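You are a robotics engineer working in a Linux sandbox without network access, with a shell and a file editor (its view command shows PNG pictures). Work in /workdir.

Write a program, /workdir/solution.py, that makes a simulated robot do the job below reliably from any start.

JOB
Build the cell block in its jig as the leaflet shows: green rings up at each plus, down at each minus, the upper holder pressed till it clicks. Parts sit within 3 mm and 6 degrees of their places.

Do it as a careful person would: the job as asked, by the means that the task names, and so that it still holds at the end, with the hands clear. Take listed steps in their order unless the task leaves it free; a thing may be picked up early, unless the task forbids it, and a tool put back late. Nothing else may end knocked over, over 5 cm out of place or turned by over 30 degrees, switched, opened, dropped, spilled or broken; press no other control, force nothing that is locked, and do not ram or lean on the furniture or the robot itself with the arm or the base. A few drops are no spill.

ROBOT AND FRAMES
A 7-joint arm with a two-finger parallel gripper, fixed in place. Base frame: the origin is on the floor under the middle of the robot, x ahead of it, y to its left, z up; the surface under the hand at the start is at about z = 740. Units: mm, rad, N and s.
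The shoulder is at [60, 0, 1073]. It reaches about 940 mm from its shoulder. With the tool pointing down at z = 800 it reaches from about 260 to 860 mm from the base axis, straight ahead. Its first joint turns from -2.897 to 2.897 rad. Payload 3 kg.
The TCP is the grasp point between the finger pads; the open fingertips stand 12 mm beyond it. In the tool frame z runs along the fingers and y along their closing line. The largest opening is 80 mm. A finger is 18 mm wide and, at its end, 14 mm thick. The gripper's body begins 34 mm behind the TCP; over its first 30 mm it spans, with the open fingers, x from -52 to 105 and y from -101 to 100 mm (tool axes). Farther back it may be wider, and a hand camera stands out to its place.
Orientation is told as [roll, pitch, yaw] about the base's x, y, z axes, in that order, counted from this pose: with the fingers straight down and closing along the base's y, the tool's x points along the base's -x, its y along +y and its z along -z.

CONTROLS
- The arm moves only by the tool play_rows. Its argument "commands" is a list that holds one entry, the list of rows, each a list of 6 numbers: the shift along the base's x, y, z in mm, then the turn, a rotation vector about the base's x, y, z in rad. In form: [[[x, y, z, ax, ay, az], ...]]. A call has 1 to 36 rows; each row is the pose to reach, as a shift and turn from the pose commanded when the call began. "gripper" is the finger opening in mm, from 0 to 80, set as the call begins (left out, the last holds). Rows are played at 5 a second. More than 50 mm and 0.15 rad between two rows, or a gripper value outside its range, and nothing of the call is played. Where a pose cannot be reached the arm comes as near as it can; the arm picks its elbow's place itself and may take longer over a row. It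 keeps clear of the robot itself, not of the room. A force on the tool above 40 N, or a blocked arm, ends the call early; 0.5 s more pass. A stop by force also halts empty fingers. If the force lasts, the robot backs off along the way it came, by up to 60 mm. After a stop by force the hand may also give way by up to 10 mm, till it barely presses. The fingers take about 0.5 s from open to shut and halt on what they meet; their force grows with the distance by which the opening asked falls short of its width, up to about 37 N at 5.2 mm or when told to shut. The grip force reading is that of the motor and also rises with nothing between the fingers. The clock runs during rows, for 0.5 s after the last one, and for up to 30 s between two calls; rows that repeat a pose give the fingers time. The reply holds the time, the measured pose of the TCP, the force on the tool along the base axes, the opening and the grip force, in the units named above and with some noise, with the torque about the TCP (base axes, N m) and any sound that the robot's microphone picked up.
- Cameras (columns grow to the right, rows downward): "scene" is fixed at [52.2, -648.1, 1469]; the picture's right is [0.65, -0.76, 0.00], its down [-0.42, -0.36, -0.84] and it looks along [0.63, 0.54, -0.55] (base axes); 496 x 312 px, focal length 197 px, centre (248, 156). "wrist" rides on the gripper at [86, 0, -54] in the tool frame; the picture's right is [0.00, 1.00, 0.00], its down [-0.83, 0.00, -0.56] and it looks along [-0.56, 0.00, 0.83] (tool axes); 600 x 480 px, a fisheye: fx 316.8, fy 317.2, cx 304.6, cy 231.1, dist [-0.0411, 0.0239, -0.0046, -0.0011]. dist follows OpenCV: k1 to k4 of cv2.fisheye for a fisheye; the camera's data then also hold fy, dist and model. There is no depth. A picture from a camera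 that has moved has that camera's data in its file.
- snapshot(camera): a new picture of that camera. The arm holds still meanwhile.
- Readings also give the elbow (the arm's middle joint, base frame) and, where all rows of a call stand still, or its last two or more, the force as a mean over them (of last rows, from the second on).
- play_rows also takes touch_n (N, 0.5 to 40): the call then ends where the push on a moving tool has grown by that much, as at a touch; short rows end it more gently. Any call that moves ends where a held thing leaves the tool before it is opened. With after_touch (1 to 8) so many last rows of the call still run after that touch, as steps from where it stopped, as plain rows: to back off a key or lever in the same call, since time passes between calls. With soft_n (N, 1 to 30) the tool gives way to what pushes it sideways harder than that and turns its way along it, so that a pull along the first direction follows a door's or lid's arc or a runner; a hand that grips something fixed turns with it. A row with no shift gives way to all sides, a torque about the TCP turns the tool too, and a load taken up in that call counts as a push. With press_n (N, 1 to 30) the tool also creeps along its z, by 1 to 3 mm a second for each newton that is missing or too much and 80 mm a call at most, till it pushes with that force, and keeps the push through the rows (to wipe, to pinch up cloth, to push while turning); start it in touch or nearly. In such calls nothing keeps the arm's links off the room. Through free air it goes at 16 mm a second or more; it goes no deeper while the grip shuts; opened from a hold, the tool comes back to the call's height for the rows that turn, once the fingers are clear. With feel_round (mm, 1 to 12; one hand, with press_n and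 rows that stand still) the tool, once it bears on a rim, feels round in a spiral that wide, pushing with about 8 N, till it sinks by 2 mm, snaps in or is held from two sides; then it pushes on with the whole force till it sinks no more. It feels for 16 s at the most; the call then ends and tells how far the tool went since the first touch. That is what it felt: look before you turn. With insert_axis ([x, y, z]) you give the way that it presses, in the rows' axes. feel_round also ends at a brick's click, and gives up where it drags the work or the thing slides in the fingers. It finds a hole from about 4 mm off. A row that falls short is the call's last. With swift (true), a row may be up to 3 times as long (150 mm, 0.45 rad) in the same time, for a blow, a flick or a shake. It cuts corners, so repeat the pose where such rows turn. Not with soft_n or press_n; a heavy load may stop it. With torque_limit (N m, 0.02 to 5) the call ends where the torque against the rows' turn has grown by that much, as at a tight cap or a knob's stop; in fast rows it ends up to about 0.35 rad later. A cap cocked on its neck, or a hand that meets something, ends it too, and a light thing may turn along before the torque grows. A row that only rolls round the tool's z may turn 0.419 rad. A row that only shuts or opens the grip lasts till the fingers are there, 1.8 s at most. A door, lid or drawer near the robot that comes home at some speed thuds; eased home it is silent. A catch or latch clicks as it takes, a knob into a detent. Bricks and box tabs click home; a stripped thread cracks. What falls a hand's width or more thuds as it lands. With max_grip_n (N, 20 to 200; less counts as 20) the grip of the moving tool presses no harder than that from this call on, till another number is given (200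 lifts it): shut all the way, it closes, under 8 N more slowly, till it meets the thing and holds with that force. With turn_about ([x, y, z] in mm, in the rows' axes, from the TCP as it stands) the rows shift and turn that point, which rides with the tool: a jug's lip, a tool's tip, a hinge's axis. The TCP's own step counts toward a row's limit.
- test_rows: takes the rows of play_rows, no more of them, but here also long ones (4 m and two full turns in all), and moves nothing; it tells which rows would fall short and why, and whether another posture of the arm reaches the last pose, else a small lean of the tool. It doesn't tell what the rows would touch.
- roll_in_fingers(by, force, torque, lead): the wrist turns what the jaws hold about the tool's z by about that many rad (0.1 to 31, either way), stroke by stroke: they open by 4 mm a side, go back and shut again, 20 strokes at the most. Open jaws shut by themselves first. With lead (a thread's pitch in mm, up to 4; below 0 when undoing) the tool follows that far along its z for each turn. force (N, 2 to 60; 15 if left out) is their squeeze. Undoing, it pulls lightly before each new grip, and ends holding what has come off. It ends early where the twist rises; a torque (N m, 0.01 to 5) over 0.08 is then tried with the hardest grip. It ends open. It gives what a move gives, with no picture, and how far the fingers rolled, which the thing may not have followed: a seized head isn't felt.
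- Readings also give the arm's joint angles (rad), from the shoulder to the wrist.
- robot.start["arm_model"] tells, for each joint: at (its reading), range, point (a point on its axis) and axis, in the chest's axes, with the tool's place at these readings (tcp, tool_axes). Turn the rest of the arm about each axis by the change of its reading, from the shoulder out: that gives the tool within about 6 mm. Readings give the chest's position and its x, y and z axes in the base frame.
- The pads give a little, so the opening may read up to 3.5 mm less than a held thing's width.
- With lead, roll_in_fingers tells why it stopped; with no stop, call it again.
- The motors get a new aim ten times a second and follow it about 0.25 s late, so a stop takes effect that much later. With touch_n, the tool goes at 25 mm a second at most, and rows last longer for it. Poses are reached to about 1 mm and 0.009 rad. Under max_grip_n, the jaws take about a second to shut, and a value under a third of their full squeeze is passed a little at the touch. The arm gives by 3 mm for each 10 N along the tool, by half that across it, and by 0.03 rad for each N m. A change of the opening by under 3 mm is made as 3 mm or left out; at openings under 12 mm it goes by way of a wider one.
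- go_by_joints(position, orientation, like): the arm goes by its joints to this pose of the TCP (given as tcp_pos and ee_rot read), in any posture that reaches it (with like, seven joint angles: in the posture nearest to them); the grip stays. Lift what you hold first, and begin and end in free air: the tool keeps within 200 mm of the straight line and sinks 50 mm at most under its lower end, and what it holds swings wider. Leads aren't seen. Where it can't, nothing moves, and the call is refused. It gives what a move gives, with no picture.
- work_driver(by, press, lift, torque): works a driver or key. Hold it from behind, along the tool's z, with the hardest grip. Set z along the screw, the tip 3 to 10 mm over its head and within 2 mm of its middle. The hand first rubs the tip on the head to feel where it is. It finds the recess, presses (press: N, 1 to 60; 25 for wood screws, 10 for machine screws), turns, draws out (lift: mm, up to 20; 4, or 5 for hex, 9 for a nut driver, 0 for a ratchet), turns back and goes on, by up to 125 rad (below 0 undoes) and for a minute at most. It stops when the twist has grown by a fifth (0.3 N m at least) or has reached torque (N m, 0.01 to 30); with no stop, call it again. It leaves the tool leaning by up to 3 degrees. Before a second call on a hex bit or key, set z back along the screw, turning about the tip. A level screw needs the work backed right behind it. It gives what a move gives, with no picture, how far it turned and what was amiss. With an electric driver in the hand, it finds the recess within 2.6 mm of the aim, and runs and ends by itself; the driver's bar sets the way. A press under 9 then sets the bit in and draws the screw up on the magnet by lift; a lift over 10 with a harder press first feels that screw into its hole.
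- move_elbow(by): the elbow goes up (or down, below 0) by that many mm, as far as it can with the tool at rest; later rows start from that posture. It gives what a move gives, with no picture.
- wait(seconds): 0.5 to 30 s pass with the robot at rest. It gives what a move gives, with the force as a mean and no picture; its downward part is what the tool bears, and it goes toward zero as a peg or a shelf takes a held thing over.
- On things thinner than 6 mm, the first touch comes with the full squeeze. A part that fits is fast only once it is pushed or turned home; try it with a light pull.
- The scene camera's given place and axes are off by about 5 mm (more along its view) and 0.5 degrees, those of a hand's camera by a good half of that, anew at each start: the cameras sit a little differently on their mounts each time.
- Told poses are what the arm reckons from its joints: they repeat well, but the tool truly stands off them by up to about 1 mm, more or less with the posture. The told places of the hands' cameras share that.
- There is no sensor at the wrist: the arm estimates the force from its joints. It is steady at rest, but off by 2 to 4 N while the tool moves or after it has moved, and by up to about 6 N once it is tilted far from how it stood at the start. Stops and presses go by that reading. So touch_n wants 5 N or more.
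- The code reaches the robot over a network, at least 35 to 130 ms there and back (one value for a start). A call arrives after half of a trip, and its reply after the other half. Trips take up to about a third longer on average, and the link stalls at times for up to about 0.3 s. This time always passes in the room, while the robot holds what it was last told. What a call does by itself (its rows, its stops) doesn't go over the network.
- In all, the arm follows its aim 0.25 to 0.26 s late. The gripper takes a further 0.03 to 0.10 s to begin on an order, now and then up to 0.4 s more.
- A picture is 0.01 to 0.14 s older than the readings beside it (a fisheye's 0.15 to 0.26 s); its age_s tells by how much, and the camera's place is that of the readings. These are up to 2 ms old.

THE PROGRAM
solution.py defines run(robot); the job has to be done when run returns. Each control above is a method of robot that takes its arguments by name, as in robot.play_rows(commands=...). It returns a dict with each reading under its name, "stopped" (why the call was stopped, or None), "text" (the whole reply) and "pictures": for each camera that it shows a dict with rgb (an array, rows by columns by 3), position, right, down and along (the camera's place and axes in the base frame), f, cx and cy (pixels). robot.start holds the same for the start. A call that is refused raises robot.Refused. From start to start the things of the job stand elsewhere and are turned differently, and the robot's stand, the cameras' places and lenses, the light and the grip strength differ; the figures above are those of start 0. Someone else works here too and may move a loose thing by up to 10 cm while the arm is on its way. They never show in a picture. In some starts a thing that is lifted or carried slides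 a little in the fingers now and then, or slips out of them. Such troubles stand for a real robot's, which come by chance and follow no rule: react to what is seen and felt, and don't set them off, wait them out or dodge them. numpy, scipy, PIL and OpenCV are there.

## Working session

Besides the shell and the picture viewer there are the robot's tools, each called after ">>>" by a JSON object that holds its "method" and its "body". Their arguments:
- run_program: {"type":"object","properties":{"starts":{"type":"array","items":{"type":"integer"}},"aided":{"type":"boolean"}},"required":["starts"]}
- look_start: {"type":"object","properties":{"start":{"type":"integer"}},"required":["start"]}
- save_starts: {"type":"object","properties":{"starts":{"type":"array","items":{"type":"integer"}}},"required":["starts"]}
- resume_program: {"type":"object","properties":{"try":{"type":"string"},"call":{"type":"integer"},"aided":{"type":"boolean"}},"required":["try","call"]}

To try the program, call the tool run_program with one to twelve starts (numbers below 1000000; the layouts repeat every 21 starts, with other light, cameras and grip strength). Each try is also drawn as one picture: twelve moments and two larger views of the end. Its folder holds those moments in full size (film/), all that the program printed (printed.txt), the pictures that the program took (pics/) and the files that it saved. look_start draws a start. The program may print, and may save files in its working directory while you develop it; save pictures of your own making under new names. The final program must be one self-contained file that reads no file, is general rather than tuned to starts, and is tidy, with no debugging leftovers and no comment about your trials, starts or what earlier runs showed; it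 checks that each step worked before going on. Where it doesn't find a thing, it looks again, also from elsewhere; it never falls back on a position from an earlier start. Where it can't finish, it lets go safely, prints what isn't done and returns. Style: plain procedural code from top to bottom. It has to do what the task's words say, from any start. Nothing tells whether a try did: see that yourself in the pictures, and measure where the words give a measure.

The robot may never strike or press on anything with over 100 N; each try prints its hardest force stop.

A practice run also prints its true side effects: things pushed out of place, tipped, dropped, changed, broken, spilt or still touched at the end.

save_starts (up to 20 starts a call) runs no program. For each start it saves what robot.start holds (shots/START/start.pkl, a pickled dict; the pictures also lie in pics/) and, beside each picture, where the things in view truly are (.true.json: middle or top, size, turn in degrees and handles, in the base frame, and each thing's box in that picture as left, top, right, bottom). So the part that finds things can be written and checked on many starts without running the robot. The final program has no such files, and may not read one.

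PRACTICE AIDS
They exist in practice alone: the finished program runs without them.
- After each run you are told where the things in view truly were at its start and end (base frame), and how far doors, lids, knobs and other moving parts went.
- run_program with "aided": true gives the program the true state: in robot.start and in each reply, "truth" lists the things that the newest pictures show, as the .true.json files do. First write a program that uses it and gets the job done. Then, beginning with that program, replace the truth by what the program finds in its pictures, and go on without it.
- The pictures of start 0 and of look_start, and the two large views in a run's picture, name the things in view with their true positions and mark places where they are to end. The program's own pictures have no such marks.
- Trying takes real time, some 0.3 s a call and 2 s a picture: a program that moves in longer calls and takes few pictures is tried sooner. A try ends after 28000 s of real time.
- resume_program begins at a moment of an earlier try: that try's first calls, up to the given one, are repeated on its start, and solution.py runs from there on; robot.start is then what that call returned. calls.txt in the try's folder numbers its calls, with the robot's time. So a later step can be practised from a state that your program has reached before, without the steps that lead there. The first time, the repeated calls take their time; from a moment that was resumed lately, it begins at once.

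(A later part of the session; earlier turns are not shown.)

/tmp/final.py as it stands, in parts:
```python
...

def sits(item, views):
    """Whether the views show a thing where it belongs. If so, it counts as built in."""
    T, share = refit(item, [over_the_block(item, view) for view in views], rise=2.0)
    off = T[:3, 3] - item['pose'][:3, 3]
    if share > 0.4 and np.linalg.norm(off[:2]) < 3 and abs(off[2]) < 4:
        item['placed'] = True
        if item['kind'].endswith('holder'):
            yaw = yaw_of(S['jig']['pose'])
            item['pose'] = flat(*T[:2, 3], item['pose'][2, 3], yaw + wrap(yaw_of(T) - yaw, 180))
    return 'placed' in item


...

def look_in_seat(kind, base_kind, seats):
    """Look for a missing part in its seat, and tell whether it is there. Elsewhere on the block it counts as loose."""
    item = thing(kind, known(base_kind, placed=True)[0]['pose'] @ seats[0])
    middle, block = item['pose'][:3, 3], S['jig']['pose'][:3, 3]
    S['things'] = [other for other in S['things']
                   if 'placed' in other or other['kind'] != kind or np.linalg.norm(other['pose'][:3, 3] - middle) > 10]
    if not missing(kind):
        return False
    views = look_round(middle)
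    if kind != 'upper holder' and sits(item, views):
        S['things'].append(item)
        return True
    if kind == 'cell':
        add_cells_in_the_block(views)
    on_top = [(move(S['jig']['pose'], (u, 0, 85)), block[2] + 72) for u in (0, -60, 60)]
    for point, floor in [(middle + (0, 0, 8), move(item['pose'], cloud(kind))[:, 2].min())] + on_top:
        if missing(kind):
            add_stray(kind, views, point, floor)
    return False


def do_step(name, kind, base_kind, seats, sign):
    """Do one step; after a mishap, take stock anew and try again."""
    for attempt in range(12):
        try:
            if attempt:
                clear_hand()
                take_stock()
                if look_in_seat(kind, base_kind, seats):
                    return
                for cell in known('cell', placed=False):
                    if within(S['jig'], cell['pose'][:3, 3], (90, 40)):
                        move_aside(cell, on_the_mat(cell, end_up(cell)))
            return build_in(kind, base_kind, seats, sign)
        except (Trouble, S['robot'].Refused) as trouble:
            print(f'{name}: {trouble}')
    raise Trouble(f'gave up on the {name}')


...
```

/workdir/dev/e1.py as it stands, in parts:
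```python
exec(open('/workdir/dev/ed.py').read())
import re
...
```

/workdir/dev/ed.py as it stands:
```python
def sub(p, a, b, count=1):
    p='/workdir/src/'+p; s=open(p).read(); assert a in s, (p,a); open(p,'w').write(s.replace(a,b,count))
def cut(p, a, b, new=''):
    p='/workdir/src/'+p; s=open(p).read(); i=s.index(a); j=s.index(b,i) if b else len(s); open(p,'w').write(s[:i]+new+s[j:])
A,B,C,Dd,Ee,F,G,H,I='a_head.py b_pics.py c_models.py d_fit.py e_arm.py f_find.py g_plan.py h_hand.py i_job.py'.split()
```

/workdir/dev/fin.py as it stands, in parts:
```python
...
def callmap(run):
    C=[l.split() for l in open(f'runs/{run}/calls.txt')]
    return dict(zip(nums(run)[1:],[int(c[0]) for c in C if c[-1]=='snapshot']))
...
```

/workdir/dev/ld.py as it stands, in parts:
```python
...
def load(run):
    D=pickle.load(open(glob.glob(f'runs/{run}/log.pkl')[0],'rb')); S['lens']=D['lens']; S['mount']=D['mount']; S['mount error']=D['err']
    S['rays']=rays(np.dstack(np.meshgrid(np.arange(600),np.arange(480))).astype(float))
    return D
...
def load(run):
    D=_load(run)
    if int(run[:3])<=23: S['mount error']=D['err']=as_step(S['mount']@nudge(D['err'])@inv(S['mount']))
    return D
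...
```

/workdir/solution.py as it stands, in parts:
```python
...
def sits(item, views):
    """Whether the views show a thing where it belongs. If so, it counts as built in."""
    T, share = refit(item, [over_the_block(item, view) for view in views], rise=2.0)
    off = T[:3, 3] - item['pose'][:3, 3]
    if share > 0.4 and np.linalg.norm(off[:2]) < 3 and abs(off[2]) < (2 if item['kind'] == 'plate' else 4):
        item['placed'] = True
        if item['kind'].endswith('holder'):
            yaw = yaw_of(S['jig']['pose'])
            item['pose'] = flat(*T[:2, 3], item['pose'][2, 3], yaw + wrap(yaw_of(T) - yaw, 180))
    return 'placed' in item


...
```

```bash
cd /workdir; cat > /tmp/e.py <<'EOF'
exec(open('/workdir/dev/ed.py').read())
sub(I,'''def sits(item, views):
    """Whether the views show a thing where it belongs. If so, it counts as built in."""
''','''def sits(item, views, attempt=0):
    """Whether the views show a thing where it belongs. If so, it counts as built in.

    A plate that seems a little high may ride on a rib, so at first it does not pass and is set in anew.
    """
''')
sub(I,'''    if share > 0.4 and np.linalg.norm(off[:2]) < 3 and abs(off[2]) < (2 if item['kind'] == 'plate' else 4):
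''','''    highest = 2 if item['kind'] == 'plate' and attempt < 2 else 4
    if share > 0.4 and np.linalg.norm(off[:2]) < 3 and abs(off[2]) < highest:
''')
sub(I,"def look_in_seat(kind, base_kind, seats):","def look_in_seat(kind, base_kind, seats, attempt):")
sub(I,"kind != 'upper holder' and sits(item, views):","kind != 'upper holder' and sits(item, views, attempt):")
sub(I,"if look_in_seat(kind, base_kind, seats):","if look_in_seat(kind, base_kind, seats, attempt):")
EOF
python /tmp/e.py; python dev/final.py; cp solution.py dev/final_079.py; cp -r src src_079; diff dev/final_076.py solution.py
```

```text
unused top: set()
UNDEFINED in through {'pace'}
UNDEFINED in glide {'pace'}
1845 lines False False
1681,1682c1681,1685
< def sits(item, views):
<     """Whether the views show a thing where it belongs. If so, it counts as built in."""
---
> def sits(item, views, attempt=0):
>     """Whether the views show a thing where it belongs. If so, it counts as built in.
> 
>     A plate that seems a little high may ride on a rib, so at first it does not pass and is set in anew.
>     """
1685c1688,1689
<     if share > 0.4 and np.linalg.norm(off[:2]) < 3 and abs(off[2]) < (2 if item['kind'] == 'plate' else 4):
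---
>     highest = 2 if item['kind'] == 'plate' and attempt < 2 else 4
>     if share > 0.4 and np.linalg.norm(off[:2]) < 3 and abs(off[2]) < highest:
1787c1791
< def look_in_seat(kind, base_kind, seats):
---
> def look_in_seat(kind, base_kind, seats, attempt):
1796c1800
<     if kind != 'upper holder' and sits(item, views):
---
>     if kind != 'upper holder' and sits(item, views, attempt):
1815c1819
<                 if look_in_seat(kind, base_kind, seats):
---
>                 if look_in_seat(kind, base_kind, seats, attempt):
```

>>> {"method": "run_program", "body": {"starts": [148,149,150,151,152,153,154,155,156,157,158,159]}}

```text
start 148: the program ran to its end; ended at 1375 s after 722 calls; force stops 0; side effects: none; picture: runs/079_start148/film.png
truly, at the start (base frame, mm): black lower holder middle [731.0, 200.0, 776.0], turned -85.0 degrees; green sensing board middle [556.0, 574.0, 781.0], turned 15.0 degrees; banded cell middle [931.0, -108.0, 775.0], turned 36.0 degrees; banded cell middle [722.0, -215.0, 781.0], turned -13.0 degrees; banded cell middle [778.0, -249.0, 781.0], turned 128.0 degrees; banded cell middle [733.0, -260.0, 781.0], turned 81.0 degrees; banded cell middle [802.0, -103.0, 775.0], turned 37.0 degrees; banded cell middle [582.0, 285.0, 775.0], turned 17.0 degrees; banded cell middle [712.0, -170.0, 781.0], turned -107.0 degrees; banded cell middle [725.0, 333.0, 781.0], turned -166.0 degrees; banded cell middle [698.0, 485.0, 775.0], turned 104.0 degrees; banded cell middle [502.0, 427.0, 775.0], turned -50.0 degrees; banded cell middle [677.0, 377.0, 781.0], turned 53.0 degrees; banded cell middle [721.0, 425.0, 781.0], turned 6.0 degrees; tabbed nickel plate middle [472.0, -247.0, 750.0], turned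 132.0 degrees; tabbed nickel plate middle [540.0, -350.0, 750.0], turned 101.0 degrees
truly, at the end (base frame, mm): black lower holder middle [595.0, 99.0, 786.0], turned -90.0 degrees; banded cell middle [577.0, 112.0, 787.0], turned -8.0 degrees; banded cell middle [577.0, 87.0, 787.0], turned 123.0 degrees; banded cell middle [577.0, 161.0, 787.0], turned -13.0 degrees; banded cell middle [577.0, 38.0, 787.0], turned -4.0 degrees; banded cell middle [612.0, 38.0, 788.0], turned -136.0 degrees; banded cell middle [577.0, 62.0, 787.0], turned 143.0 degrees; banded cell middle [577.0, 136.0, 787.0], turned 111.0 degrees; tabbed nickel plate middle [594.0, 50.0, 835.0], turned -90.0 degrees; tabbed nickel plate middle [595.0, 148.0, 835.0], turned -90.0 degrees; tabbed nickel plate middle [594.0, 99.0, 835.0], turned -90.0 degrees; blue upper holder middle [594.0, 99.0, 821.0], turned -90.0 degrees; leaflet middle [944.0, 162.0, 873.0], turned -102.0 degrees; yellow cell caddy middle [745.0, -209.0, 752.0], turned -76.0 degrees; yellow cell caddy middle [700.0, 378.0, 752.0], turned -88.0 degrees
plus cell in the far row, column 1: the cell slipped out of the fingers
board: the board slipped out of the fingers
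The cell block is built.

start 149: the program ran to its end; ended at 921 s after 485 calls; force stops 1, the hardest at 40 N; side effects: none; picture: runs/079_start149/film.png
truly, at the start (base frame, mm): black lower holder middle [742.0, 299.0, 776.0], turned -94.0 degrees; green sensing board middle [705.0, 633.0, 781.0], turned -20.0 degrees; banded cell middle [843.0, -115.0, 775.0], turned 11.0 degrees; banded cell middle [687.0, -78.0, 781.0], turned -46.0 degrees; banded cell middle [716.0, -136.0, 781.0], turned 95.0 degrees; banded cell middle [672.0, -122.0, 781.0], turned 48.0 degrees; banded cell middle [835.0, -4.0, 775.0], turned -128.0 degrees; banded cell middle [614.0, 395.0, 775.0], turned -128.0 degrees; banded cell middle [702.0, -35.0, 781.0], turned -140.0 degrees; banded cell middle [723.0, 440.0, 781.0], turned 165.0 degrees; banded cell middle [744.0, 482.0, 781.0], turned 71.0 degrees; banded cell middle [524.0, 450.0, 775.0], turned 76.0 degrees; banded cell middle [703.0, 502.0, 781.0], turned 24.0 degrees; banded cell middle [764.0, 523.0, 781.0], turned -23.0 degrees; tabbed nickel plate middle [506.0, -279.0, 750.0], turned 73.0 degrees; tabbed nickel plate middle [504.0, -140.0, 750.0], turned -86.0 degrees
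truly, at the end (base frame, mm): black lower holder middle [595.0, 201.0, 786.0], turned -90.0 degrees; banded cell middle [577.0, 139.0, 787.0], turned 151.0 degrees; banded cell middle [612.0, 139.0, 787.0], turned -167.0 degrees; tabbed nickel plate middle [594.0, 201.0, 835.0], turned 91.0 degrees; tabbed nickel plate middle [595.0, 152.0, 835.0], turned -89.0 degrees; tabbed nickel plate middle [594.0, 250.0, 835.0], turned -89.0 degrees; blue upper holder middle [594.0, 201.0, 821.0], turned 90.0 degrees; yellow cell caddy middle [709.0, -85.0, 752.0], turned -109.0 degrees; yellow cell caddy middle [723.0, 492.0, 752.0], turned -117.0 degrees; leaflet middle [1008.0, 194.0, 873.0], turned -95.0 degrees
lower holder: the lower holder is not where it was
The cell block is built.

start 150: the program ran to its end; ended at 912 s after 498 calls; force stops 0; side effects: none; picture: runs/079_start150/film.png
truly, at the start (base frame, mm): black lower holder middle [786.0, 199.0, 776.0], turned 131.0 degrees; green sensing board middle [599.0, 552.0, 781.0], turned 5.0 degrees; banded cell middle [909.0, -185.0, 775.0], turned 98.0 degrees; banded cell middle [706.0, -186.0, 781.0], turned -22.0 degrees; banded cell middle [756.0, -228.0, 781.0], turned 119.0 degrees; banded cell middle [710.0, -232.0, 781.0], turned 72.0 degrees; banded cell middle [879.0, -138.0, 775.0], turned -72.0 degrees; banded cell middle [584.0, 270.0, 775.0], turned 74.0 degrees; banded cell middle [702.0, -140.0, 781.0], turned -116.0 degrees; banded cell middle [737.0, 326.0, 781.0], turned -173.0 degrees; banded cell middle [741.0, 372.0, 781.0], turned 93.0 degrees; banded cell middle [551.0, 360.0, 775.0], turned 63.0 degrees; banded cell middle [695.0, 376.0, 781.0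], turned 46.0 degrees; banded cell middle [744.0, 418.0, 781.0], turned -1.0 degrees; tabbed nickel plate middle [721.0, -325.0, 750.0], turned 66.0 degrees; tabbed nickel plate middle [580.0, -240.0, 750.0], turned -25.0 degrees
truly, at the end (base frame, mm): black lower holder middle [645.0, 101.0, 786.0], turned 90.0 degrees; banded cell middle [628.0, 162.0, 787.0], turned -52.0 degrees; banded cell middle [627.0, 138.0, 787.0], turned -137.0 degrees; banded cell middle [627.0, 88.0, 787.0], turned 176.0 degrees; banded cell middle [627.0, 64.0, 787.0], turned 43.0 degrees; banded cell middle [627.0, 39.0, 787.0], turned -12.0 degrees; banded cell middle [628.0, 113.0, 787.0], turned 33.0 degrees; banded cell middle [662.0, 39.0, 787.0], turned 77.0 degrees; tabbed nickel plate middle [645.0, 150.0, 835.0], turned 90.0 degrees; tabbed nickel plate middle [645.0, 101.0, 835.0], turned 90.0 degrees; tabbed nickel plate middle [645.0, 52.0, 835.0], turned 90.0 degrees; blue upper holder middle [645.0, 101.0, 821.0], turned -90.0 degrees; yellow cell caddy middle [729.0, -184.0, 752.0], turned -85.0 degrees; yellow cell caddy middle [717.0, 374.0, 752.0], turned -94.0 degrees
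The cell block is built.

start 151: the program ran to its end; ended at 1027 s after 538 calls; force stops 2, the hardest at 40 N; side effects: none; picture: runs/079_start151/film.png
truly, at the start (base frame, mm): black lower holder middle [754.0, 230.0, 776.0], turned -178.0 degrees; green sensing board middle [639.0, 625.0, 781.0], turned -21.0 degrees; banded cell middle [875.0, -38.0, 775.0], turned -83.0 degrees; banded cell middle [518.0, -109.0, 775.0], turned -15.0 degrees; banded cell middle [725.0, -180.0, 781.0], turned 116.0 degrees; banded cell middle [679.0, -182.0, 781.0], turned 69.0 degrees; banded cell middle [831.0, -64.0, 775.0], turned 105.0 degrees; banded cell middle [673.0, 387.0, 781.0], turned 155.0 degrees; banded cell middle [675.0, -90.0, 781.0], turned -119.0 degrees; banded cell middle [719.0, 395.0, 781.0], turned -158.0 degrees; banded cell middle [792.0, 495.0, 775.0], turned -89.0 degrees; banded cell middle [657.0, 478.0, 781.0], turned -33.0 degrees; banded cell middle [665.0, 432.0, 781.0], turned 61.0 degrees; banded cell middle [702.0, 486.0, 781.0], turned 14.0 degrees; tabbed nickel plate middle [486.0, -6.0, 750.0], turned -12.0 degrees; tabbed nickel plate middle [645.0, -262.0, 750.0], turned -8.0 degrees
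truly, at the end (base frame, mm): black lower holder middle [595.0, 149.0, 786.0], turned 90.0 degrees; banded cell middle [577.0, 113.0, 787.0], turned 0.0 degrees; banded cell middle [577.0, 186.0, 787.0], turned -140.0 degrees; banded cell middle [577.0, 162.0, 787.0], turned 126.0 degrees; banded cell middle [577.0, 88.0, 787.0], turned -10.0 degrees; banded cell middle [577.0, 211.0, 787.0], turned -62.0 degrees; banded cell middle [612.0, 88.0, 787.0], turned 91.0 degrees; tabbed nickel plate middle [594.0, 100.0, 835.0], turned 90.0 degrees; tabbed nickel plate middle [594.0, 199.0, 835.0], turned 90.0 degrees; tabbed nickel plate middle [594.0, 150.0, 835.0], turned 90.0 degrees; blue upper holder middle [595.0, 149.0, 821.0], turned -90.0 degrees; yellow cell caddy middle [700.0, -135.0, 752.0], turned -88.0 degrees; leaflet middle [955.0, 267.0, 873.0], turned -90.0 degrees; yellow cell caddy middle [688.0, 436.0, 752.0], turned -80.0 degrees
plus cell in the far row, column 1: the cell slipped out of the fingers
nickel plate 1: the plate is not where it was
The cell block is built.

start 152: the program ran to its end; ended at 1170 s after 583 calls; force stops 0; side effects: none; picture: runs/079_start152/film.png
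truly, at the start (base frame, mm): black lower holder middle [812.0, 233.0, 776.0], turned -17.0 degrees; green sensing board middle [620.0, 609.0, 781.0], turned 28.0 degrees; banded cell middle [808.0, -169.0, 781.0], turned 16.0 degrees; banded cell middle [652.0, -77.0, 775.0], turned 104.0 degrees; banded cell middle [805.0, -215.0, 781.0], turned 110.0 degrees; banded cell middle [759.0, -211.0, 781.0], turned 63.0 degrees; banded cell middle [758.0, -37.0, 775.0], turned 156.0 degrees; banded cell middle [624.0, 322.0, 775.0], turned 0.0 degrees; banded cell middle [766.0, -120.0, 781.0], turned -125.0 degrees; banded cell middle [759.0, 384.0, 781.0], turned 159.0 degrees; banded cell middle [784.0, 423.0, 781.0], turned 65.0 degrees; banded cell middle [545.0, 501.0, 775.0], turned 72.0 degrees; banded cell middle [746.0, 448.0, 781.0], turned 18.0 degrees; banded cell middle [809.0, 462.0, 781.0], turned -29.0 degrees; tabbed nickel plate middle [665.0, -404.0, 750.0], turned -13.0 degrees; tabbed nickel plate middle [501.0, -195.0, 750.0], turned 101.0 degrees
truly, at the end (base frame, mm): black lower holder middle [646.0, 151.0, 786.0], turned -90.0 degrees; banded cell middle [628.0, 114.0, 787.0], turned 104.0 degrees; banded cell middle [628.0, 89.0, 787.0], turned 172.0 degrees; banded cell middle [663.0, 89.0, 787.0], turned 137.0 degrees; banded cell middle [628.0, 163.0, 787.0], turned -28.0 degrees; banded cell middle [628.0, 187.0, 787.0], turned -96.0 degrees; banded cell middle [628.0, 212.0, 787.0], turned 26.0 degrees; banded cell middle [628.0, 138.0, 787.0], turned -57.0 degrees; tabbed nickel plate middle [646.0, 151.0, 835.0], turned 90.0 degrees; tabbed nickel plate middle [646.0, 102.0, 835.0], turned -90.0 degrees; tabbed nickel plate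 middle [646.0, 200.0, 835.0], turned 90.0 degrees; blue upper holder middle [646.0, 151.0, 821.0], turned -90.0 degrees; yellow cell caddy middle [785.0, -167.0, 752.0], turned -94.0 degrees; yellow cell caddy middle [765.0, 435.0, 752.0], turned -123.0 degrees; leaflet middle [1025.0, 206.0, 873.0], turned -93.0 degrees
minus cell in the far row, column 2: the cell slipped out of the fingers
minus cell in the far row, column 6: the cell slipped out of the fingers
The cell block is built.

start 153: the program ran to its end; ended at 1458 s after 649 calls; force stops 0; side effects: none; picture: runs/079_start153/film.png
truly, at the start (base frame, mm): black lower holder middle [833.0, 221.0, 776.0], turned 7.0 degrees; green sensing board middle [620.0, 547.0, 781.0], turned -18.0 degrees; banded cell middle [828.0, -166.0, 775.0], turned 46.0 degrees; banded cell middle [700.0, -233.0, 781.0], turned -61.0 degrees; banded cell middle [712.0, -297.0, 781.0], turned 80.0 degrees; banded cell middle [674.0, -271.0, 781.0], turned 33.0 degrees; banded cell middle [820.0, -114.0, 775.0], turned -169.0 degrees; banded cell middle [551.0, 290.0, 775.0], turned 8.0 degrees; banded cell middle [725.0, -195.0, 781.0], turned -155.0 degrees; banded cell middle [763.0, 346.0, 781.0], turned -166.0 degrees; banded cell middle [761.0, 392.0, 781.0], turned 100.0 degrees; banded cell middle [584.0, 457.0, 775.0], turned -31.0 degrees; banded cell middle [715.0, 390.0, 781.0], turned 53.0 degrees; banded cell middle [759.0, 438.0, 781.0], turned 6.0 degrees; tabbed nickel plate middle [903.0, -196.0, 750.0], turned -33.0 degrees; tabbed nickel plate middle [822.0, -383.0, 750.0], turned -62.0 degrees
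truly, at the end (base frame, mm): black lower holder middle [644.0, 100.0, 786.0], turned -90.0 degrees; green sensing board middle [530.0, 683.0, 743.0], turned -16.0 degrees; banded cell middle [662.0, 112.0, 787.0], turned 48.0 degrees; banded cell middle [627.0, 112.0, 787.0], turned -46.0 degrees; banded cell middle [627.0, 137.0, 787.0], turned -163.0 degrees; banded cell middle [627.0, 38.0, 787.0], turned 153.0 degrees; banded cell middle [662.0, 63.0, 787.0], turned -139.0 degrees; banded cell middle [627.0, 63.0, 787.0], turned -23.0 degrees; banded cell middle [627.0, 87.0, 787.0], turned -54.0 degrees; banded cell middle [662.0, 88.0, 787.0], turned -137.0 degrees; banded cell middle [662.0, 162.0, 787.0], turned 13.0 degrees; banded cell middle [626.0, 161.0, 787.0], turned -76.0 degrees; banded cell middle [662.0, 39.0, 787.0], turned 81.0 degrees; banded cell middle [662.0, 137.0, 787.0], turned 35.0 degrees; tabbed nickel plate middle [903.0, -196.0, 750.0], turned -33.0 degrees; tabbed nickel plate middle [822.0, -383.0, 750.0], turned -62.0 degrees
board: the board slipped out of the fingers
board: the board could not be gripped and has been dragged into the open
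board: the board could not be gripped and has been dragged into the open
board: no board was found
board: no board was found
board: no board was found
board: no board was found
board: no board was found
board: no board was found
board: no board was found
board: no board was found
board: no board was found
Stopped: gave up on the board. Not done: board; upper holder; nickel plate 1; nickel plate 2; nickel plate 3

start 154: the program ran to its end; ended at 901 s after 498 calls; force stops 0; side effects: none; picture: runs/079_start154/film.png
truly, at the start (base frame, mm): black lower holder middle [754.0, 214.0, 776.0], turned 0.0 degrees; green sensing board middle [548.0, 566.0, 781.0], turned -42.0 degrees; banded cell middle [769.0, -170.0, 781.0], turned 22.0 degrees; banded cell middle [535.0, -74.0, 775.0], turned -135.0 degrees; banded cell middle [770.0, -216.0, 781.0], turned 116.0 degrees; banded cell middle [725.0, -218.0, 781.0], turned 69.0 degrees; banded cell middle [767.0, -124.0, 781.0], turned -72.0 degrees; banded cell middle [464.0, 183.0, 775.0], turned 55.0 degrees; banded cell middle [721.0, -126.0, 781.0], turned -119.0 degrees; banded cell middle [795.0, 349.0, 781.0], turned -171.0 degrees; banded cell middle [797.0, 395.0, 781.0], turned 95.0 degrees; banded cell middle [669.0, 405.0, 775.0], turned 166.0 degrees; banded cell middle [751.0, 397.0, 781.0], turned 48.0 degrees; banded cell middle [799.0, 441.0, 781.0], turned 1.0 degrees; tabbed nickel plate middle [610.0, -102.0, 750.0], turned 126.0 degrees; tabbed nickel plate middle [743.0, -308.0, 750.0], turned 62.0 degrees
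truly, at the end (base frame, mm): black lower holder middle [596.0, 99.0, 786.0], turned -90.0 degrees; banded cell middle [578.0, 112.0, 787.0], turned -119.0 degrees; banded cell middle [578.0, 136.0, 787.0], turned -141.0 degrees; banded cell middle [578.0, 87.0, 787.0], turned 172.0 degrees; banded cell middle [578.0, 161.0, 787.0], turned -57.0 degrees; banded cell middle [578.0, 62.0, 787.0], turned 25.0 degrees; banded cell middle [578.0, 38.0, 787.0], turned -10.0 degrees; banded cell middle [613.0, 38.0, 787.0], turned 77.0 degrees; tabbed nickel plate middle [596.0, 50.0, 835.0], turned -90.0 degrees; tabbed nickel plate middle [595.0, 148.0, 835.0], turned 90.0 degrees; tabbed nickel plate middle [596.0, 99.0, 835.0], turned -90.0 degrees; blue upper holder middle [596.0, 99.0, 821.0], turned 90.0 degrees; yellow cell caddy middle [746.0, -171.0, 752.0], turned -88.0 degrees; leaflet middle [997.0, 112.0, 873.0], turned -79.0 degrees; yellow cell caddy middle [775.0, 396.0, 752.0], turned -93.0 degrees
The cell block is built.

start 155: the program ran to its end; ended at 1143 s after 577 calls; force stops 0; side effects: none; picture: runs/079_start155/film.png
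truly, at the start (base frame, mm): black lower holder middle [767.0, 192.0, 776.0], turned -70.0 degrees; green sensing board middle [655.0, 566.0, 781.0], turned -21.0 degrees; banded cell middle [727.0, -226.0, 781.0], turned 29.0 degrees; banded cell middle [682.0, -233.0, 781.0], turned -18.0 degrees; banded cell middle [735.0, -271.0, 781.0], turned 123.0 degrees; banded cell middle [689.0, -278.0, 781.0], turned 76.0 degrees; banded cell middle [799.0, -119.0, 775.0], turned -61.0 degrees; banded cell middle [584.0, 282.0, 775.0], turned -161.0 degrees; banded cell middle [675.0, -188.0, 781.0], turned -112.0 degrees; banded cell middle [665.0, 351.0, 781.0], turned -160.0 degrees; banded cell middle [659.0, 396.0, 781.0], turned 106.0 degrees; banded cell middle [607.0, 436.0, 781.0], turned -35.0 degrees; banded cell middle [613.0, 390.0, 781.0], turned 59.0 degrees; banded cell middle [653.0, 442.0, 781.0], turned 12.0 degrees; tabbed nickel plate middle [860.0, -177.0, 750.0], turned 97.0 degrees; tabbed nickel plate middle [698.0, -398.0, 750.0], turned -5.0 degrees
truly, at the end (base frame, mm): black lower holder middle [595.0, 101.0, 786.0], turned -90.0 degrees; banded cell middle [578.0, 39.0, 787.0], turned -19.0 degrees; banded cell middle [613.0, 39.0, 787.0], turned -130.0 degrees; tabbed nickel plate middle [595.0, 52.0, 835.0], turned 91.0 degrees; tabbed nickel plate middle [595.0, 150.0, 835.0], turned 90.0 degrees; tabbed nickel plate middle [595.0, 101.0, 835.0], turned 90.0 degrees; blue upper holder middle [595.0, 101.0, 821.0], turned 90.0 degrees; yellow cell caddy middle [705.0, -229.0, 752.0], turned -81.0 degrees; yellow cell caddy middle [636.0, 393.0, 752.0], turned -82.0 degrees; leaflet middle [1002.0, 151.0, 873.0], turned -101.0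 degrees
minus cell in the near row, column 6: the cell slipped out of the fingers
minus cell in the near row, column 6: the cell slipped out of the fingers
nickel plate 3: the plate is not where it was
The cell block is built.

start 156: the program ran to its end; ended at 1135 s after 636 calls; force stops 1, the hardest at 40 N; side effects: none; picture: runs/079_start156/film.png
truly, at the start (base frame, mm): black lower holder middle [732.0, 199.0, 776.0], turned -77.0 degrees; green sensing board middle [739.0, 525.0, 781.0], turned 21.0 degrees; banded cell middle [870.0, -182.0, 775.0], turned -3.0 degrees; banded cell middle [667.0, -211.0, 781.0], turned -33.0 degrees; banded cell middle [708.0, -262.0, 781.0], turned 108.0 degrees; banded cell middle [662.0, -257.0, 781.0], turned 61.0 degrees; banded cell middle [810.0, -81.0, 775.0], turned 173.0 degrees; banded cell middle [703.0, 340.0, 775.0], turned -9.0 degrees; banded cell middle [672.0, -165.0, 781.0], turned -127.0 degrees; banded cell middle [630.0, 345.0, 781.0], turned -176.0 degrees; banded cell middle [794.0, 336.0, 775.0], turned -98.0 degrees; banded cell middle [597.0, 443.0, 781.0], turned -51.0 degrees; banded cell middle [591.0, 397.0, 781.0], turned 43.0 degrees; banded cell middle [643.0, 437.0, 781.0], turned -4.0 degrees; tabbed nickel plate middle [526.0, -131.0, 750.0], turned -135.0 degrees; tabbed nickel plate middle [580.0, -260.0, 750.0], turned 15.0 degrees
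truly, at the end (base frame, mm): black lower holder middle [595.0, 99.0, 786.0], turned -90.0 degrees; banded cell middle [577.0, 38.0, 787.0], turned -25.0 degrees; banded cell middle [613.0, 38.0, 787.0], turned -149.0 degrees; tabbed nickel plate middle [595.0, 50.0, 835.0], turned -90.0 degrees; tabbed nickel plate middle [596.0, 99.0, 835.0], turned 90.0 degrees; tabbed nickel plate middle [596.0, 148.0, 835.0], turned 89.0 degrees; blue upper holder middle [595.0, 99.0, 821.0], turned -90.0 degrees; yellow cell caddy middle [690.0, -214.0, 752.0], turned -96.0 degrees; leaflet middle [990.0, 93.0, 873.0], turned -100.0 degrees; yellow cell caddy middle [614.0, 394.0, 752.0], turned -98.0 degrees
The cell block is built.

start 157: the program ran to its end; ended at 1817 s after 890 calls; force stops 0; side effects: none; picture: runs/079_start157/film.png
truly, at the start (base frame, mm): black lower holder middle [704.0, 246.0, 776.0], turned -2.0 degrees; green sensing board middle [699.0, 540.0, 781.0], turned -1.0 degrees; banded cell middle [655.0, -160.0, 781.0], turned 10.0 degrees; banded cell middle [609.0, -152.0, 781.0], turned -37.0 degrees; banded cell middle [647.0, -205.0, 781.0], turned 104.0 degrees; banded cell middle [602.0, -198.0, 781.0], turned 57.0 degrees; banded cell middle [768.0, -178.0, 775.0], turned -66.0 degrees; banded cell middle [572.0, 308.0, 775.0], turned -106.0 degrees; banded cell middle [617.0, -107.0, 781.0], turned -131.0 degrees; banded cell middle [720.0, 350.0, 781.0], turned -157.0 degrees; banded cell middle [711.0, 395.0, 781.0], turned 109.0 degrees; banded cell middle [591.0, 446.0, 775.0], turned 151.0 degrees; banded cell middle [666.0, 386.0, 781.0], turned 62.0 degrees; banded cell middle [702.0, 440.0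, 781.0], turned 15.0 degrees; tabbed nickel plate middle [440.0, -353.0, 750.0], turned 164.0 degrees; tabbed nickel plate middle [772.0, -451.0, 750.0], turned -67.0 degrees
truly, at the end (base frame, mm): black lower holder middle [595.0, 99.0, 786.0], turned -90.0 degrees; banded cell middle [577.0, 63.0, 787.0], turned 120.0 degrees; banded cell middle [577.0, 112.0, 787.0], turned -51.0 degrees; banded cell middle [577.0, 137.0, 787.0], turned -147.0 degrees; banded cell middle [577.0, 87.0, 787.0], turned 165.0 degrees; banded cell middle [577.0, 161.0, 787.0], turned -137.0 degrees; banded cell middle [577.0, 38.0, 787.0], turned -27.0 degrees; banded cell middle [612.0, 38.0, 787.0], turned 93.0 degrees; tabbed nickel plate middle [594.0, 50.0, 835.0], turned -90.0 degrees; tabbed nickel plate middle [594.0, 149.0, 835.0], turned 90.0 degrees; tabbed nickel plate middle [594.0, 99.0, 835.0], turned 90.0 degrees; blue upper holder middle [595.0, 99.0, 821.0], turned -90.0 degrees; yellow cell caddy middle [632.0, -156.0, 752.0], turned -100.0 degrees; leaflet middle [987.0, 114.0, 873.0], turned -97.0 degrees; yellow cell caddy middle [687.0, 391.0, 752.0], turned -79.0 degrees
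lower holder: the lower holder slipped out of the fingers
plus cell in the near row, column 1: the cell slipped out of the fingers
plus cell in the near row, column 5: the cell is not in the fingers as it should be
plus cell in the near row, column 5: the cell is not in the fingers as it should be
plus cell in the near row, column 5: the cell is not in the fingers as it should be
board: the board slipped out of the fingers
board: the board slipped out of the fingers
nickel plate 3: the plate slipped out of the fingers
The cell block is built.

start 158: the program ran to its end; ended at 1831 s after 992 calls; force stops 0; side effects: none; picture: runs/079_start158/film.png
truly, at the start (base frame, mm): black lower holder middle [718.0, 317.0, 776.0], turned -6.0 degrees; green sensing board middle [749.0, 577.0, 781.0], turned 1.0 degrees; banded cell middle [788.0, -154.0, 775.0], turned -114.0 degrees; banded cell middle [675.0, -139.0, 781.0], turned -19.0 degrees; banded cell middle [727.0, -178.0, 781.0], turned 122.0 degrees; banded cell middle [682.0, -185.0, 781.0], turned 75.0 degrees; banded cell middle [812.0, -93.0, 775.0], turned -117.0 degrees; banded cell middle [563.0, 317.0, 775.0], turned -112.0 degrees; banded cell middle [668.0, -94.0, 781.0], turned -113.0 degrees; banded cell middle [725.0, 402.0, 781.0], turned -166.0 degrees; banded cell middle [803.0, 449.0, 775.0], turned -149.0 degrees; banded cell middle [675.0, 492.0, 781.0], turned -41.0 degrees; banded cell middle [677.0, 446.0, 781.0], turned 53.0 degrees; banded cell middle [721.0, 494.0, 781.0], turned 6.0 degrees; tabbed nickel plate middle [531.0, -114.0, 750.0], turned 75.0 degrees; tabbed nickel plate middle [500.0, -270.0, 750.0], turned 69.0 degrees
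truly, at the end (base frame, mm): black lower holder middle [595.0, 150.0, 786.0], turned -90.0 degrees; banded cell middle [577.0, 88.0, 788.0], turned -136.0 degrees; banded cell middle [613.0, 88.0, 788.0], turned 80.0 degrees; tabbed nickel plate middle [596.0, 100.0, 835.0], turned 90.0 degrees; tabbed nickel plate middle [596.0, 149.0, 835.0], turned 90.0 degrees; tabbed nickel plate middle [596.0, 198.0, 835.0], turned -90.0 degrees; blue upper holder middle [596.0, 150.0, 821.0], turned -90.0 degrees; yellow cell caddy middle [698.0, -136.0, 752.0], turned -82.0 degrees; leaflet middle [985.0, 132.0, 873.0], turned -80.0 degrees; yellow cell caddy middle [700.0, 447.0, 752.0], turned -88.0 degrees
minus cell in the near row, column 2: the cell would not go in
nickel plate 3: the plate would not go in
nickel plate 3: the plate would not go in
nickel plate 3: the plate slipped out of the fingers
nickel plate 3: the plate could not be gripped and has been dragged into the open
The cell block is built.

start 159: the program ran to its end; ended at 938 s after 486 calls; force stops 0; side effects: none; picture: runs/079_start159/film.png
truly, at the start (base frame, mm): black lower holder middle [744.0, 199.0, 776.0], turned 136.0 degrees; green sensing board middle [671.0, 534.0, 781.0], turned -30.0 degrees; banded cell middle [873.0, -192.0, 775.0], turned 40.0 degrees; banded cell middle [681.0, -211.0, 781.0], turned -31.0 degrees; banded cell middle [724.0, -260.0, 781.0], turned 110.0 degrees; banded cell middle [678.0, -256.0, 781.0], turned 63.0 degrees; banded cell middle [762.0, -88.0, 775.0], turned 153.0 degrees; banded cell middle [500.0, 363.0, 775.0], turned -57.0 degrees; banded cell middle [685.0, -165.0, 781.0], turned -125.0 degrees; banded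 cell middle [729.0, 338.0, 781.0], turned -177.0 degrees; banded cell middle [736.0, 384.0, 781.0], turned 89.0 degrees; banded cell middle [559.0, 443.0, 775.0], turned 1.0 degrees; banded cell middle [690.0, 391.0, 781.0], turned 42.0 degrees; banded cell middle [743.0, 429.0, 781.0], turned -5.0 degrees; tabbed nickel plate middle [547.0, -186.0, 750.0], turned 179.0 degrees; tabbed nickel plate middle [809.0, -295.0, 750.0], turned -23.0 degrees
truly, at the end (base frame, mm): black lower holder middle [595.0, 100.0, 786.0], turned 90.0 degrees; banded cell middle [577.0, 112.0, 787.0], turned -47.0 degrees; banded cell middle [577.0, 137.0, 787.0], turned -147.0 degrees; banded cell middle [577.0, 87.0, 787.0], turned -176.0 degrees; banded cell middle [577.0, 63.0, 787.0], turned -102.0 degrees; banded cell middle [577.0, 38.0, 787.0], turned -19.0 degrees; banded cell middle [577.0, 161.0, 787.0], turned -44.0 degrees; banded cell middle [612.0, 38.0, 787.0], turned 65.0 degrees; tabbed nickel plate middle [594.0, 51.0, 835.0], turned -90.0 degrees; tabbed nickel plate middle [594.0, 148.0, 835.0], turned 90.0 degrees; tabbed nickel plate middle [594.0, 99.0, 835.0], turned -90.0 degrees; blue upper holder middle [595.0, 100.0, 821.0], turned 90.0 degrees; yellow cell caddy middle [704.0, -212.0, 752.0], turned -94.0 degrees; leaflet middle [993.0, 90.0, 873.0], turned -86.0 degrees; yellow cell caddy middle [713.0, 387.0, 752.0], turned -99.0 degrees
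The cell block is built.
```

```bash
cd /workdir; cmp solution.py dev/final_079.py && echo same; python dev/offs.py 079; grep -n "" runs/079_start153/calls.txt | sed -n '375,520p' | cut -d: -f2 | awk '{printf "%s:%s:%s ",$1,$2,substr($4,1,4)}'; cat dev/pick.py
```

```text
same
079_start148 cells [ 0.8 -0.4] | upper [ 0.2 -0.7] yaw -0.3 tilt [-0.  0.] | jig [0.3 0.2] | [ 0.2 -0.5](0.0) | [ 0.2 -0.7](0.0) | [ 0.2 -1. ](0.0)
079_start149 cells [-0.8 -0.3] | upper [-0.9 -0.6] yaw 0.4 tilt [ 0. -0.] | jig [0.3 0.3] | [-1.9 -0.5](0.9) | [-1.1 -0.3](0.9) | [-0.9 -0.3](0.0)
079_start150 cells [-0.7 -0.1] | upper [-0.8  0. ] yaw 0.0 tilt [ 0. -0.] | jig [0.2 0.2] | [-1.8 -0.2](0.9) | [-1.2 -0.3](0.9) | [-0.8  0.1](0.0)
079_start151 cells [ 0.4 -0.6] | upper [ 0.1 -0.4] yaw 0.0 tilt [-0. -0.] | jig [ 0.5 -0. ] | [ 0.1 -0.4](0.0) | [-0.5 -1. ](0.9) | [ 0.1 -0.4](0.0)
079_start152 cells [-0.7  0.8] | upper [-1.   0.7] yaw -0.2 tilt [-0.  0.] | jig [0.1 0.2] | [-1.9  1.4](0.9) | [-1.2  1.3](0.9) | [-1.   0.6](0.0)
079_start153 ERR TypeError('unsupported format string passed to NoneType.__format__')
079_start154 cells [-0.3  0.7] | upper [-0.3  0.3] yaw -0.0 tilt [0. 0.] | jig [0.7 0.1] | [-1.3  0.1](0.9) | [-0.2  1. ](0.9) | [-0.2  0.3](0.0)
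079_start155 cells [-0.8  1. ] | upper [-1.   0.2] yaw 0.2 tilt [ 0. -0.] | jig [0.1 0.1] | [-2.2  0.5](0.9) | [-1.2  0.7](0.9) | [-1.   0.3](0.0)
079_start156 cells [0.6 0.3] | upper [0.2 0.3] yaw -0.4 tilt [-0.  0.] | jig [0.1 0.2] | [0.2 0.6](0.0) | [0.2 0.3](0.0) | [ 0.2 -0. ](0.0)
079_start157 cells [ 0.4 -0.6] | upper [ 0.  -0.3] yaw 0.0 tilt [0. 0.] | jig [0.2 0.1] | [-0.7 -0.7](0.9) | [-0.1 -0.9](0.9) | [ 0.  -0.2](0.0)
079_start158 cells [ 0.7 -0.4] | upper [-0.  1.] yaw 0.0 tilt [ 0. -0.] | jig [0.  0.1] | [0. 1.](0.0) | [0. 1.](0.0) | [0.  1.1](0.0)
079_start159 cells [ 0.  -0.7] | upper [ 0.1 -0.3] yaw 0.1 tilt [ 0. -0.] | jig [-0.3  0.2] | [ 0.1 -0.4](0.0) | [ 0.1 -0.3](0.0) | [ 0.1 -0.2](0.0)
375:776.2:play 376:776.6:snap 377:779.8:play 378:779.9:snap 379:782.7:play 380:782.8:snap 381:785.4:play 382:785.6:snap 383:788.2:play 384:788.3:snap 385:791.0:play 386:791.1:snap 387:793.7:play 388:793.8:snap 389:816.0:play 390:816.0:snap 391:821.3:play 392:821.4:snap 393:826.6:play 394:826.7:snap 395:836.9:play 396:840.0:play 397:844.4:play 398:846.4:play 399:849.8:play 400:852.6:play 401:859.6:play 402:861.2:go_b 403:862.6:play 404:862.6:snap 405:866.0:play 406:866.1:snap 407:869.4:play 408:869.5:snap 409:872.7:play 410:872.8:snap 411:875.4:play 412:875.5:snap 413:878.1:play 414:878.2:snap 415:880.8:play 416:880.9:snap 417:883.5:play 418:883.6:snap 419:886.2:play 420:886.3:snap 421:908.5:play 422:908.6:snap 423:912.6:play 424:912.7:snap 425:916.8:play 426:916.8:snap 427:922.2:play 428:923.0:play 429:924.2:play 430:928.6:play 431:928.7:snap 432:931.9:play 433:932.0:snap 434:935.3:play 435:935.4:snap 436:938.6:play 437:938.7:snap 438:941.7:play 439:941.8:snap 440:944.4:play 441:944.6:snap 442:947.3:play 443:947.4:snap 444:950.0:play 445:950.1:snap 446:952.8:play 447:952.8:snap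 448:974.2:play 449:974.3:snap 450:978.4:play 451:978.4:snap 452:982.5:play 453:982.6:snap 454:988.2:play 455:989.0:play 456:990.2:play 457:993.8:play 458:993.9:snap 459:997.1:play 460:997.2:snap 461:1000.4:play 462:1000.5:snap 463:1003.8:play 464:1003.8:snap 465:1006.6:play 466:1006.7:snap 467:1009.4:play 468:1009.4:snap 469:1012.1:play 470:1012.2:snap 471:1014.8:play 472:1014.9:snap 473:1017.5:play 474:1017.6:snap 475:1039.0:play 476:1039.1:snap 477:1043.1:play 478:1043.2:snap 479:1047.2:play 480:1047.3:snap 481:1052.6:play 482:1053.4:play 483:1054.6:play 484:1058.7:play 485:1058.8:snap 486:1062.0:play 487:1062.1:snap 488:1065.4:play 489:1065.5:snap 490:1068.7:play 491:1068.8:snap 492:1071.4:play 493:1071.5:snap 494:1074.1:play 495:1074.2:snap 496:1076.8:play 497:1076.9:snap 498:1079.6:play 499:1079.7:snap 500:1082.3:play 501:1082.4:snap 502:1105.0:play 503:1105.1:snap 504:1109.2:play 505:1109.3:snap 506:1113.3:play 507:1113.4:snap 508:1118.9:play 509:1119.7:play 510:1120.9:play 511:1125.3:play 512:1125.5:snap 513:1128.8:play 514:1128.8:snap 515:1132.1:play 516:1132.2:snap 517:1135.4:play 518:1135.5:snap 519:1138.5:play 520:1138.6:snap import sys,glob,json,cv2,numpy as np,os
run=sys.argv[1]; ims=[]
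for n in sys.argv[3:]:
    f=f'/workdir/runs/{run}/pics/{int(n):03d}_wrist.png'
    im=cv2.resize(cv2.imread(f)[:,60:540],None,fx=float(sys.argv[2]),fy=float(sys.argv[2]),interpolation=cv2.INTER_AREA); p=json.load(open(f[:-4]+'.json'))['position']
    cv2.putText(im,f'{n} {p[0]:.0f},{p[1]:.0f},{p[2]:.0f}',(3,13),0,.45,(0,255,255),1); ims.append(im)
cols=int(1300/ims[0].shape[1])
while len(ims)%cols: ims.append(ims[0]*0)
cv2.imwrite('/workdir/dev/a.png',np.vstack([np.hstack(ims[i:i+cols]) for i in range(0,len(ims),cols)]))
```

View /workdir/runs/079_start153/film.png

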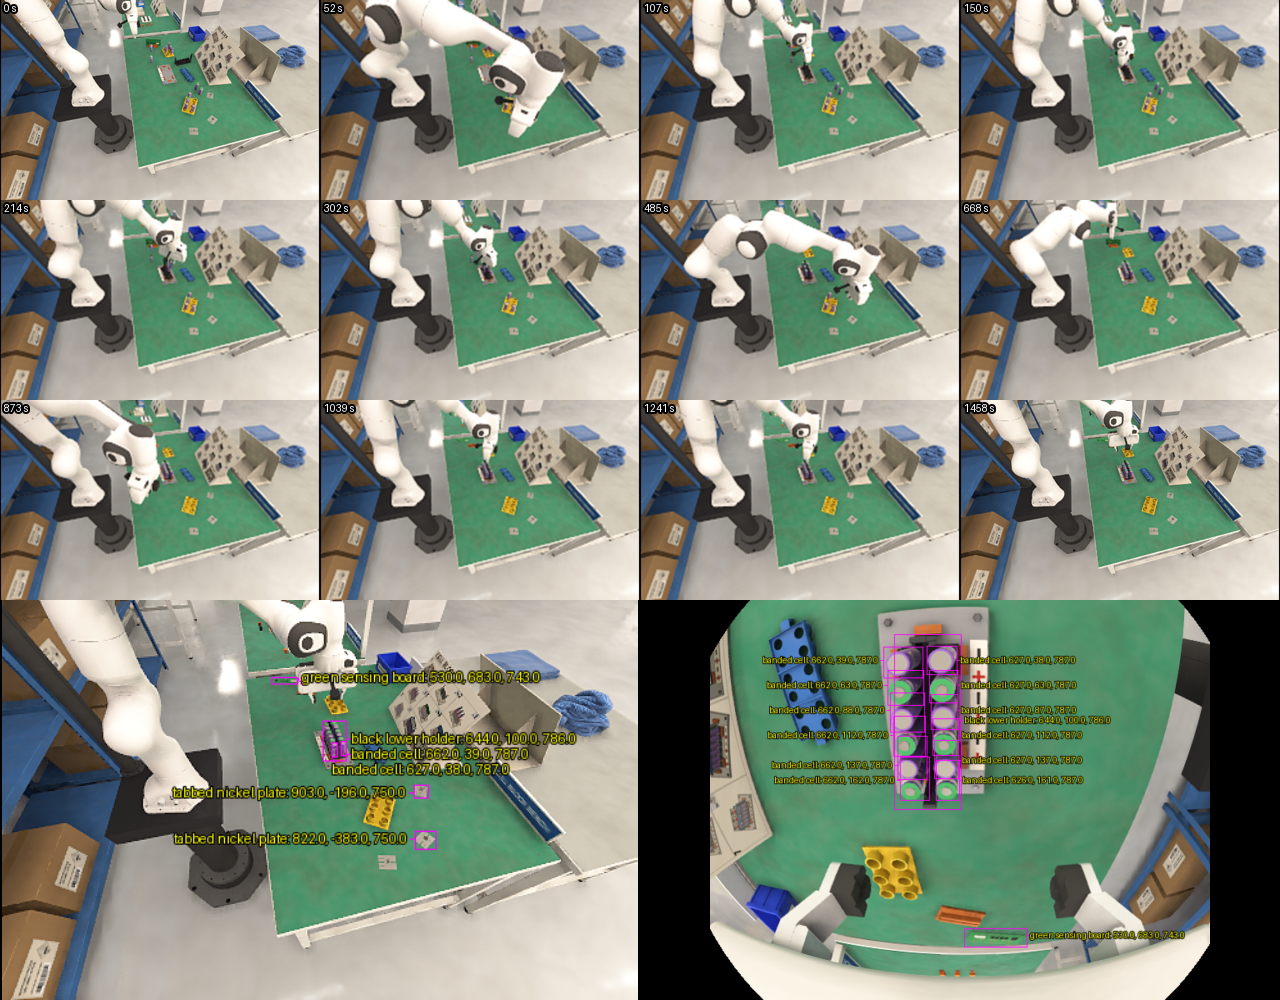

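```bash
cd /workdir; python - <<'EOF'
exec(open('/workdir/dev/fin.py').read())
run='079_start153'; cm=callmap(run)
for n,c in cm.items():
    if 300<c<430:
        p=json.load(open(f'runs/{run}/pics/{n:03d}_wrist.json'))['position']; print(n,c,np.round(p),end=' | ')
EOF
echo; sed -n '310,375p' runs/079_start153/calls.txt | awk '{printf "%s:%s:%s ",$1,$2,substr($4,1,4)}'
```

```text
348 306 [667. -36. 966.] | 357 315 [666. -35. 967.] | 365 322 [666. -35. 941.] | 367 324 [520. 460. 962.] | 369 326 [644. 418. 962.] | 371 328 [637. 540. 963.] | 373 330 [700. 521. 913.] | 389 345 [ 232.  274. 1073.] | 391 347 [ 343.  155. 1073.] | 393 349 [ 382.   -2. 1073.] | 395 351 [ 341. -159. 1073.] | 398 353 [ 595. -339. 1073.] | 400 355 [ 681. -124. 1073.] | 402 357 [ 683.  106. 1072.] | 404 359 [ 604.  324. 1073.] | 406 361 [ 452.  498. 1073.] | 418 372 [ 323.  235. 1072.] | 420 374 [ 404.   77. 1073.] | 422 376 [ 398. -100. 1073.] | 424 378 [ 308. -251. 1073.] | 427 380 [ 481. -473. 1073.] | 429 382 [ 622. -291. 1073.] | 431 384 [ 689.  -70. 1073.] | 433 386 [ 672.  161. 1073.] | 435 388 [ 574.  370. 1072.] | 437 390 [492. 583. 973.] | 439 392 [540. 525. 973.] | 442 394 [620. 545. 973.] | 452 404 [ 308.  292. 1073.] | 454 406 [ 418.  135. 1072.] | 456 408 [ 439.  -56. 1072.] | 459 410 [ 364. -233. 1073.] | 461 412 [ 542. -410. 1073.] | 463 414 [ 657. -210. 1073.] | 465 416 [ 692.   19. 1073.] | 467 418 [ 643.  245. 1072.] | 469 420 [ 517.  438. 1072.] | 471 422 [578. 137. 973.] | 473 424 [578.  63. 972.] | 475 426 [642.  27. 973.] | 
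310:626.9:play 311:628.1:play 312:629.3:play 313:631.1:play 314:634.1:play 315:634.2:snap 316:636.7:play 317:640.4:play 318:642.4:play 319:644.0:play 320:645.8:play 321:647.0:play 322:647.1:snap 323:652.3:play 324:652.4:snap 325:657.0:play 326:657.1:snap 327:662.1:play 328:662.1:snap 329:664.6:play 330:664.7:snap 331:666.6:play 332:667.8:play 333:669.0:play 334:670.2:play 335:672.4:play 336:674.0:play 337:675.8:play 338:677.1:play 339:678.7:play 340:679.5:play 341:681.9:play 342:687.7:play 343:689.8:go_b 344:691.6:play 345:691.7:snap 346:695.0:play 347:695.0:snap 348:698.3:play 349:698.4:snap 350:701.6:play 351:701.7:snap 352:704.7:play 353:704.8:snap 354:707.4:play 355:707.5:snap 356:710.2:play 357:710.3:snap 358:712.9:play 359:713.0:snap 360:715.6:play 361:715.7:snap 362:740.7:play 363:743.3:play 364:746.2:play 365:750.4:play 366:752.5:play 367:755.9:play 368:759.1:play 369:766.3:play 370:768.0:go_b 371:769.6:play 372:769.7:snap 373:772.9:play 374:773.0:snap 375:776.2:play 
```

```bash
cd /workdir; python dev/pick.py 079_start153 0.66 371 373 389 406 418 435 437 439 442 452 469 471
```

```text
(no output)
```

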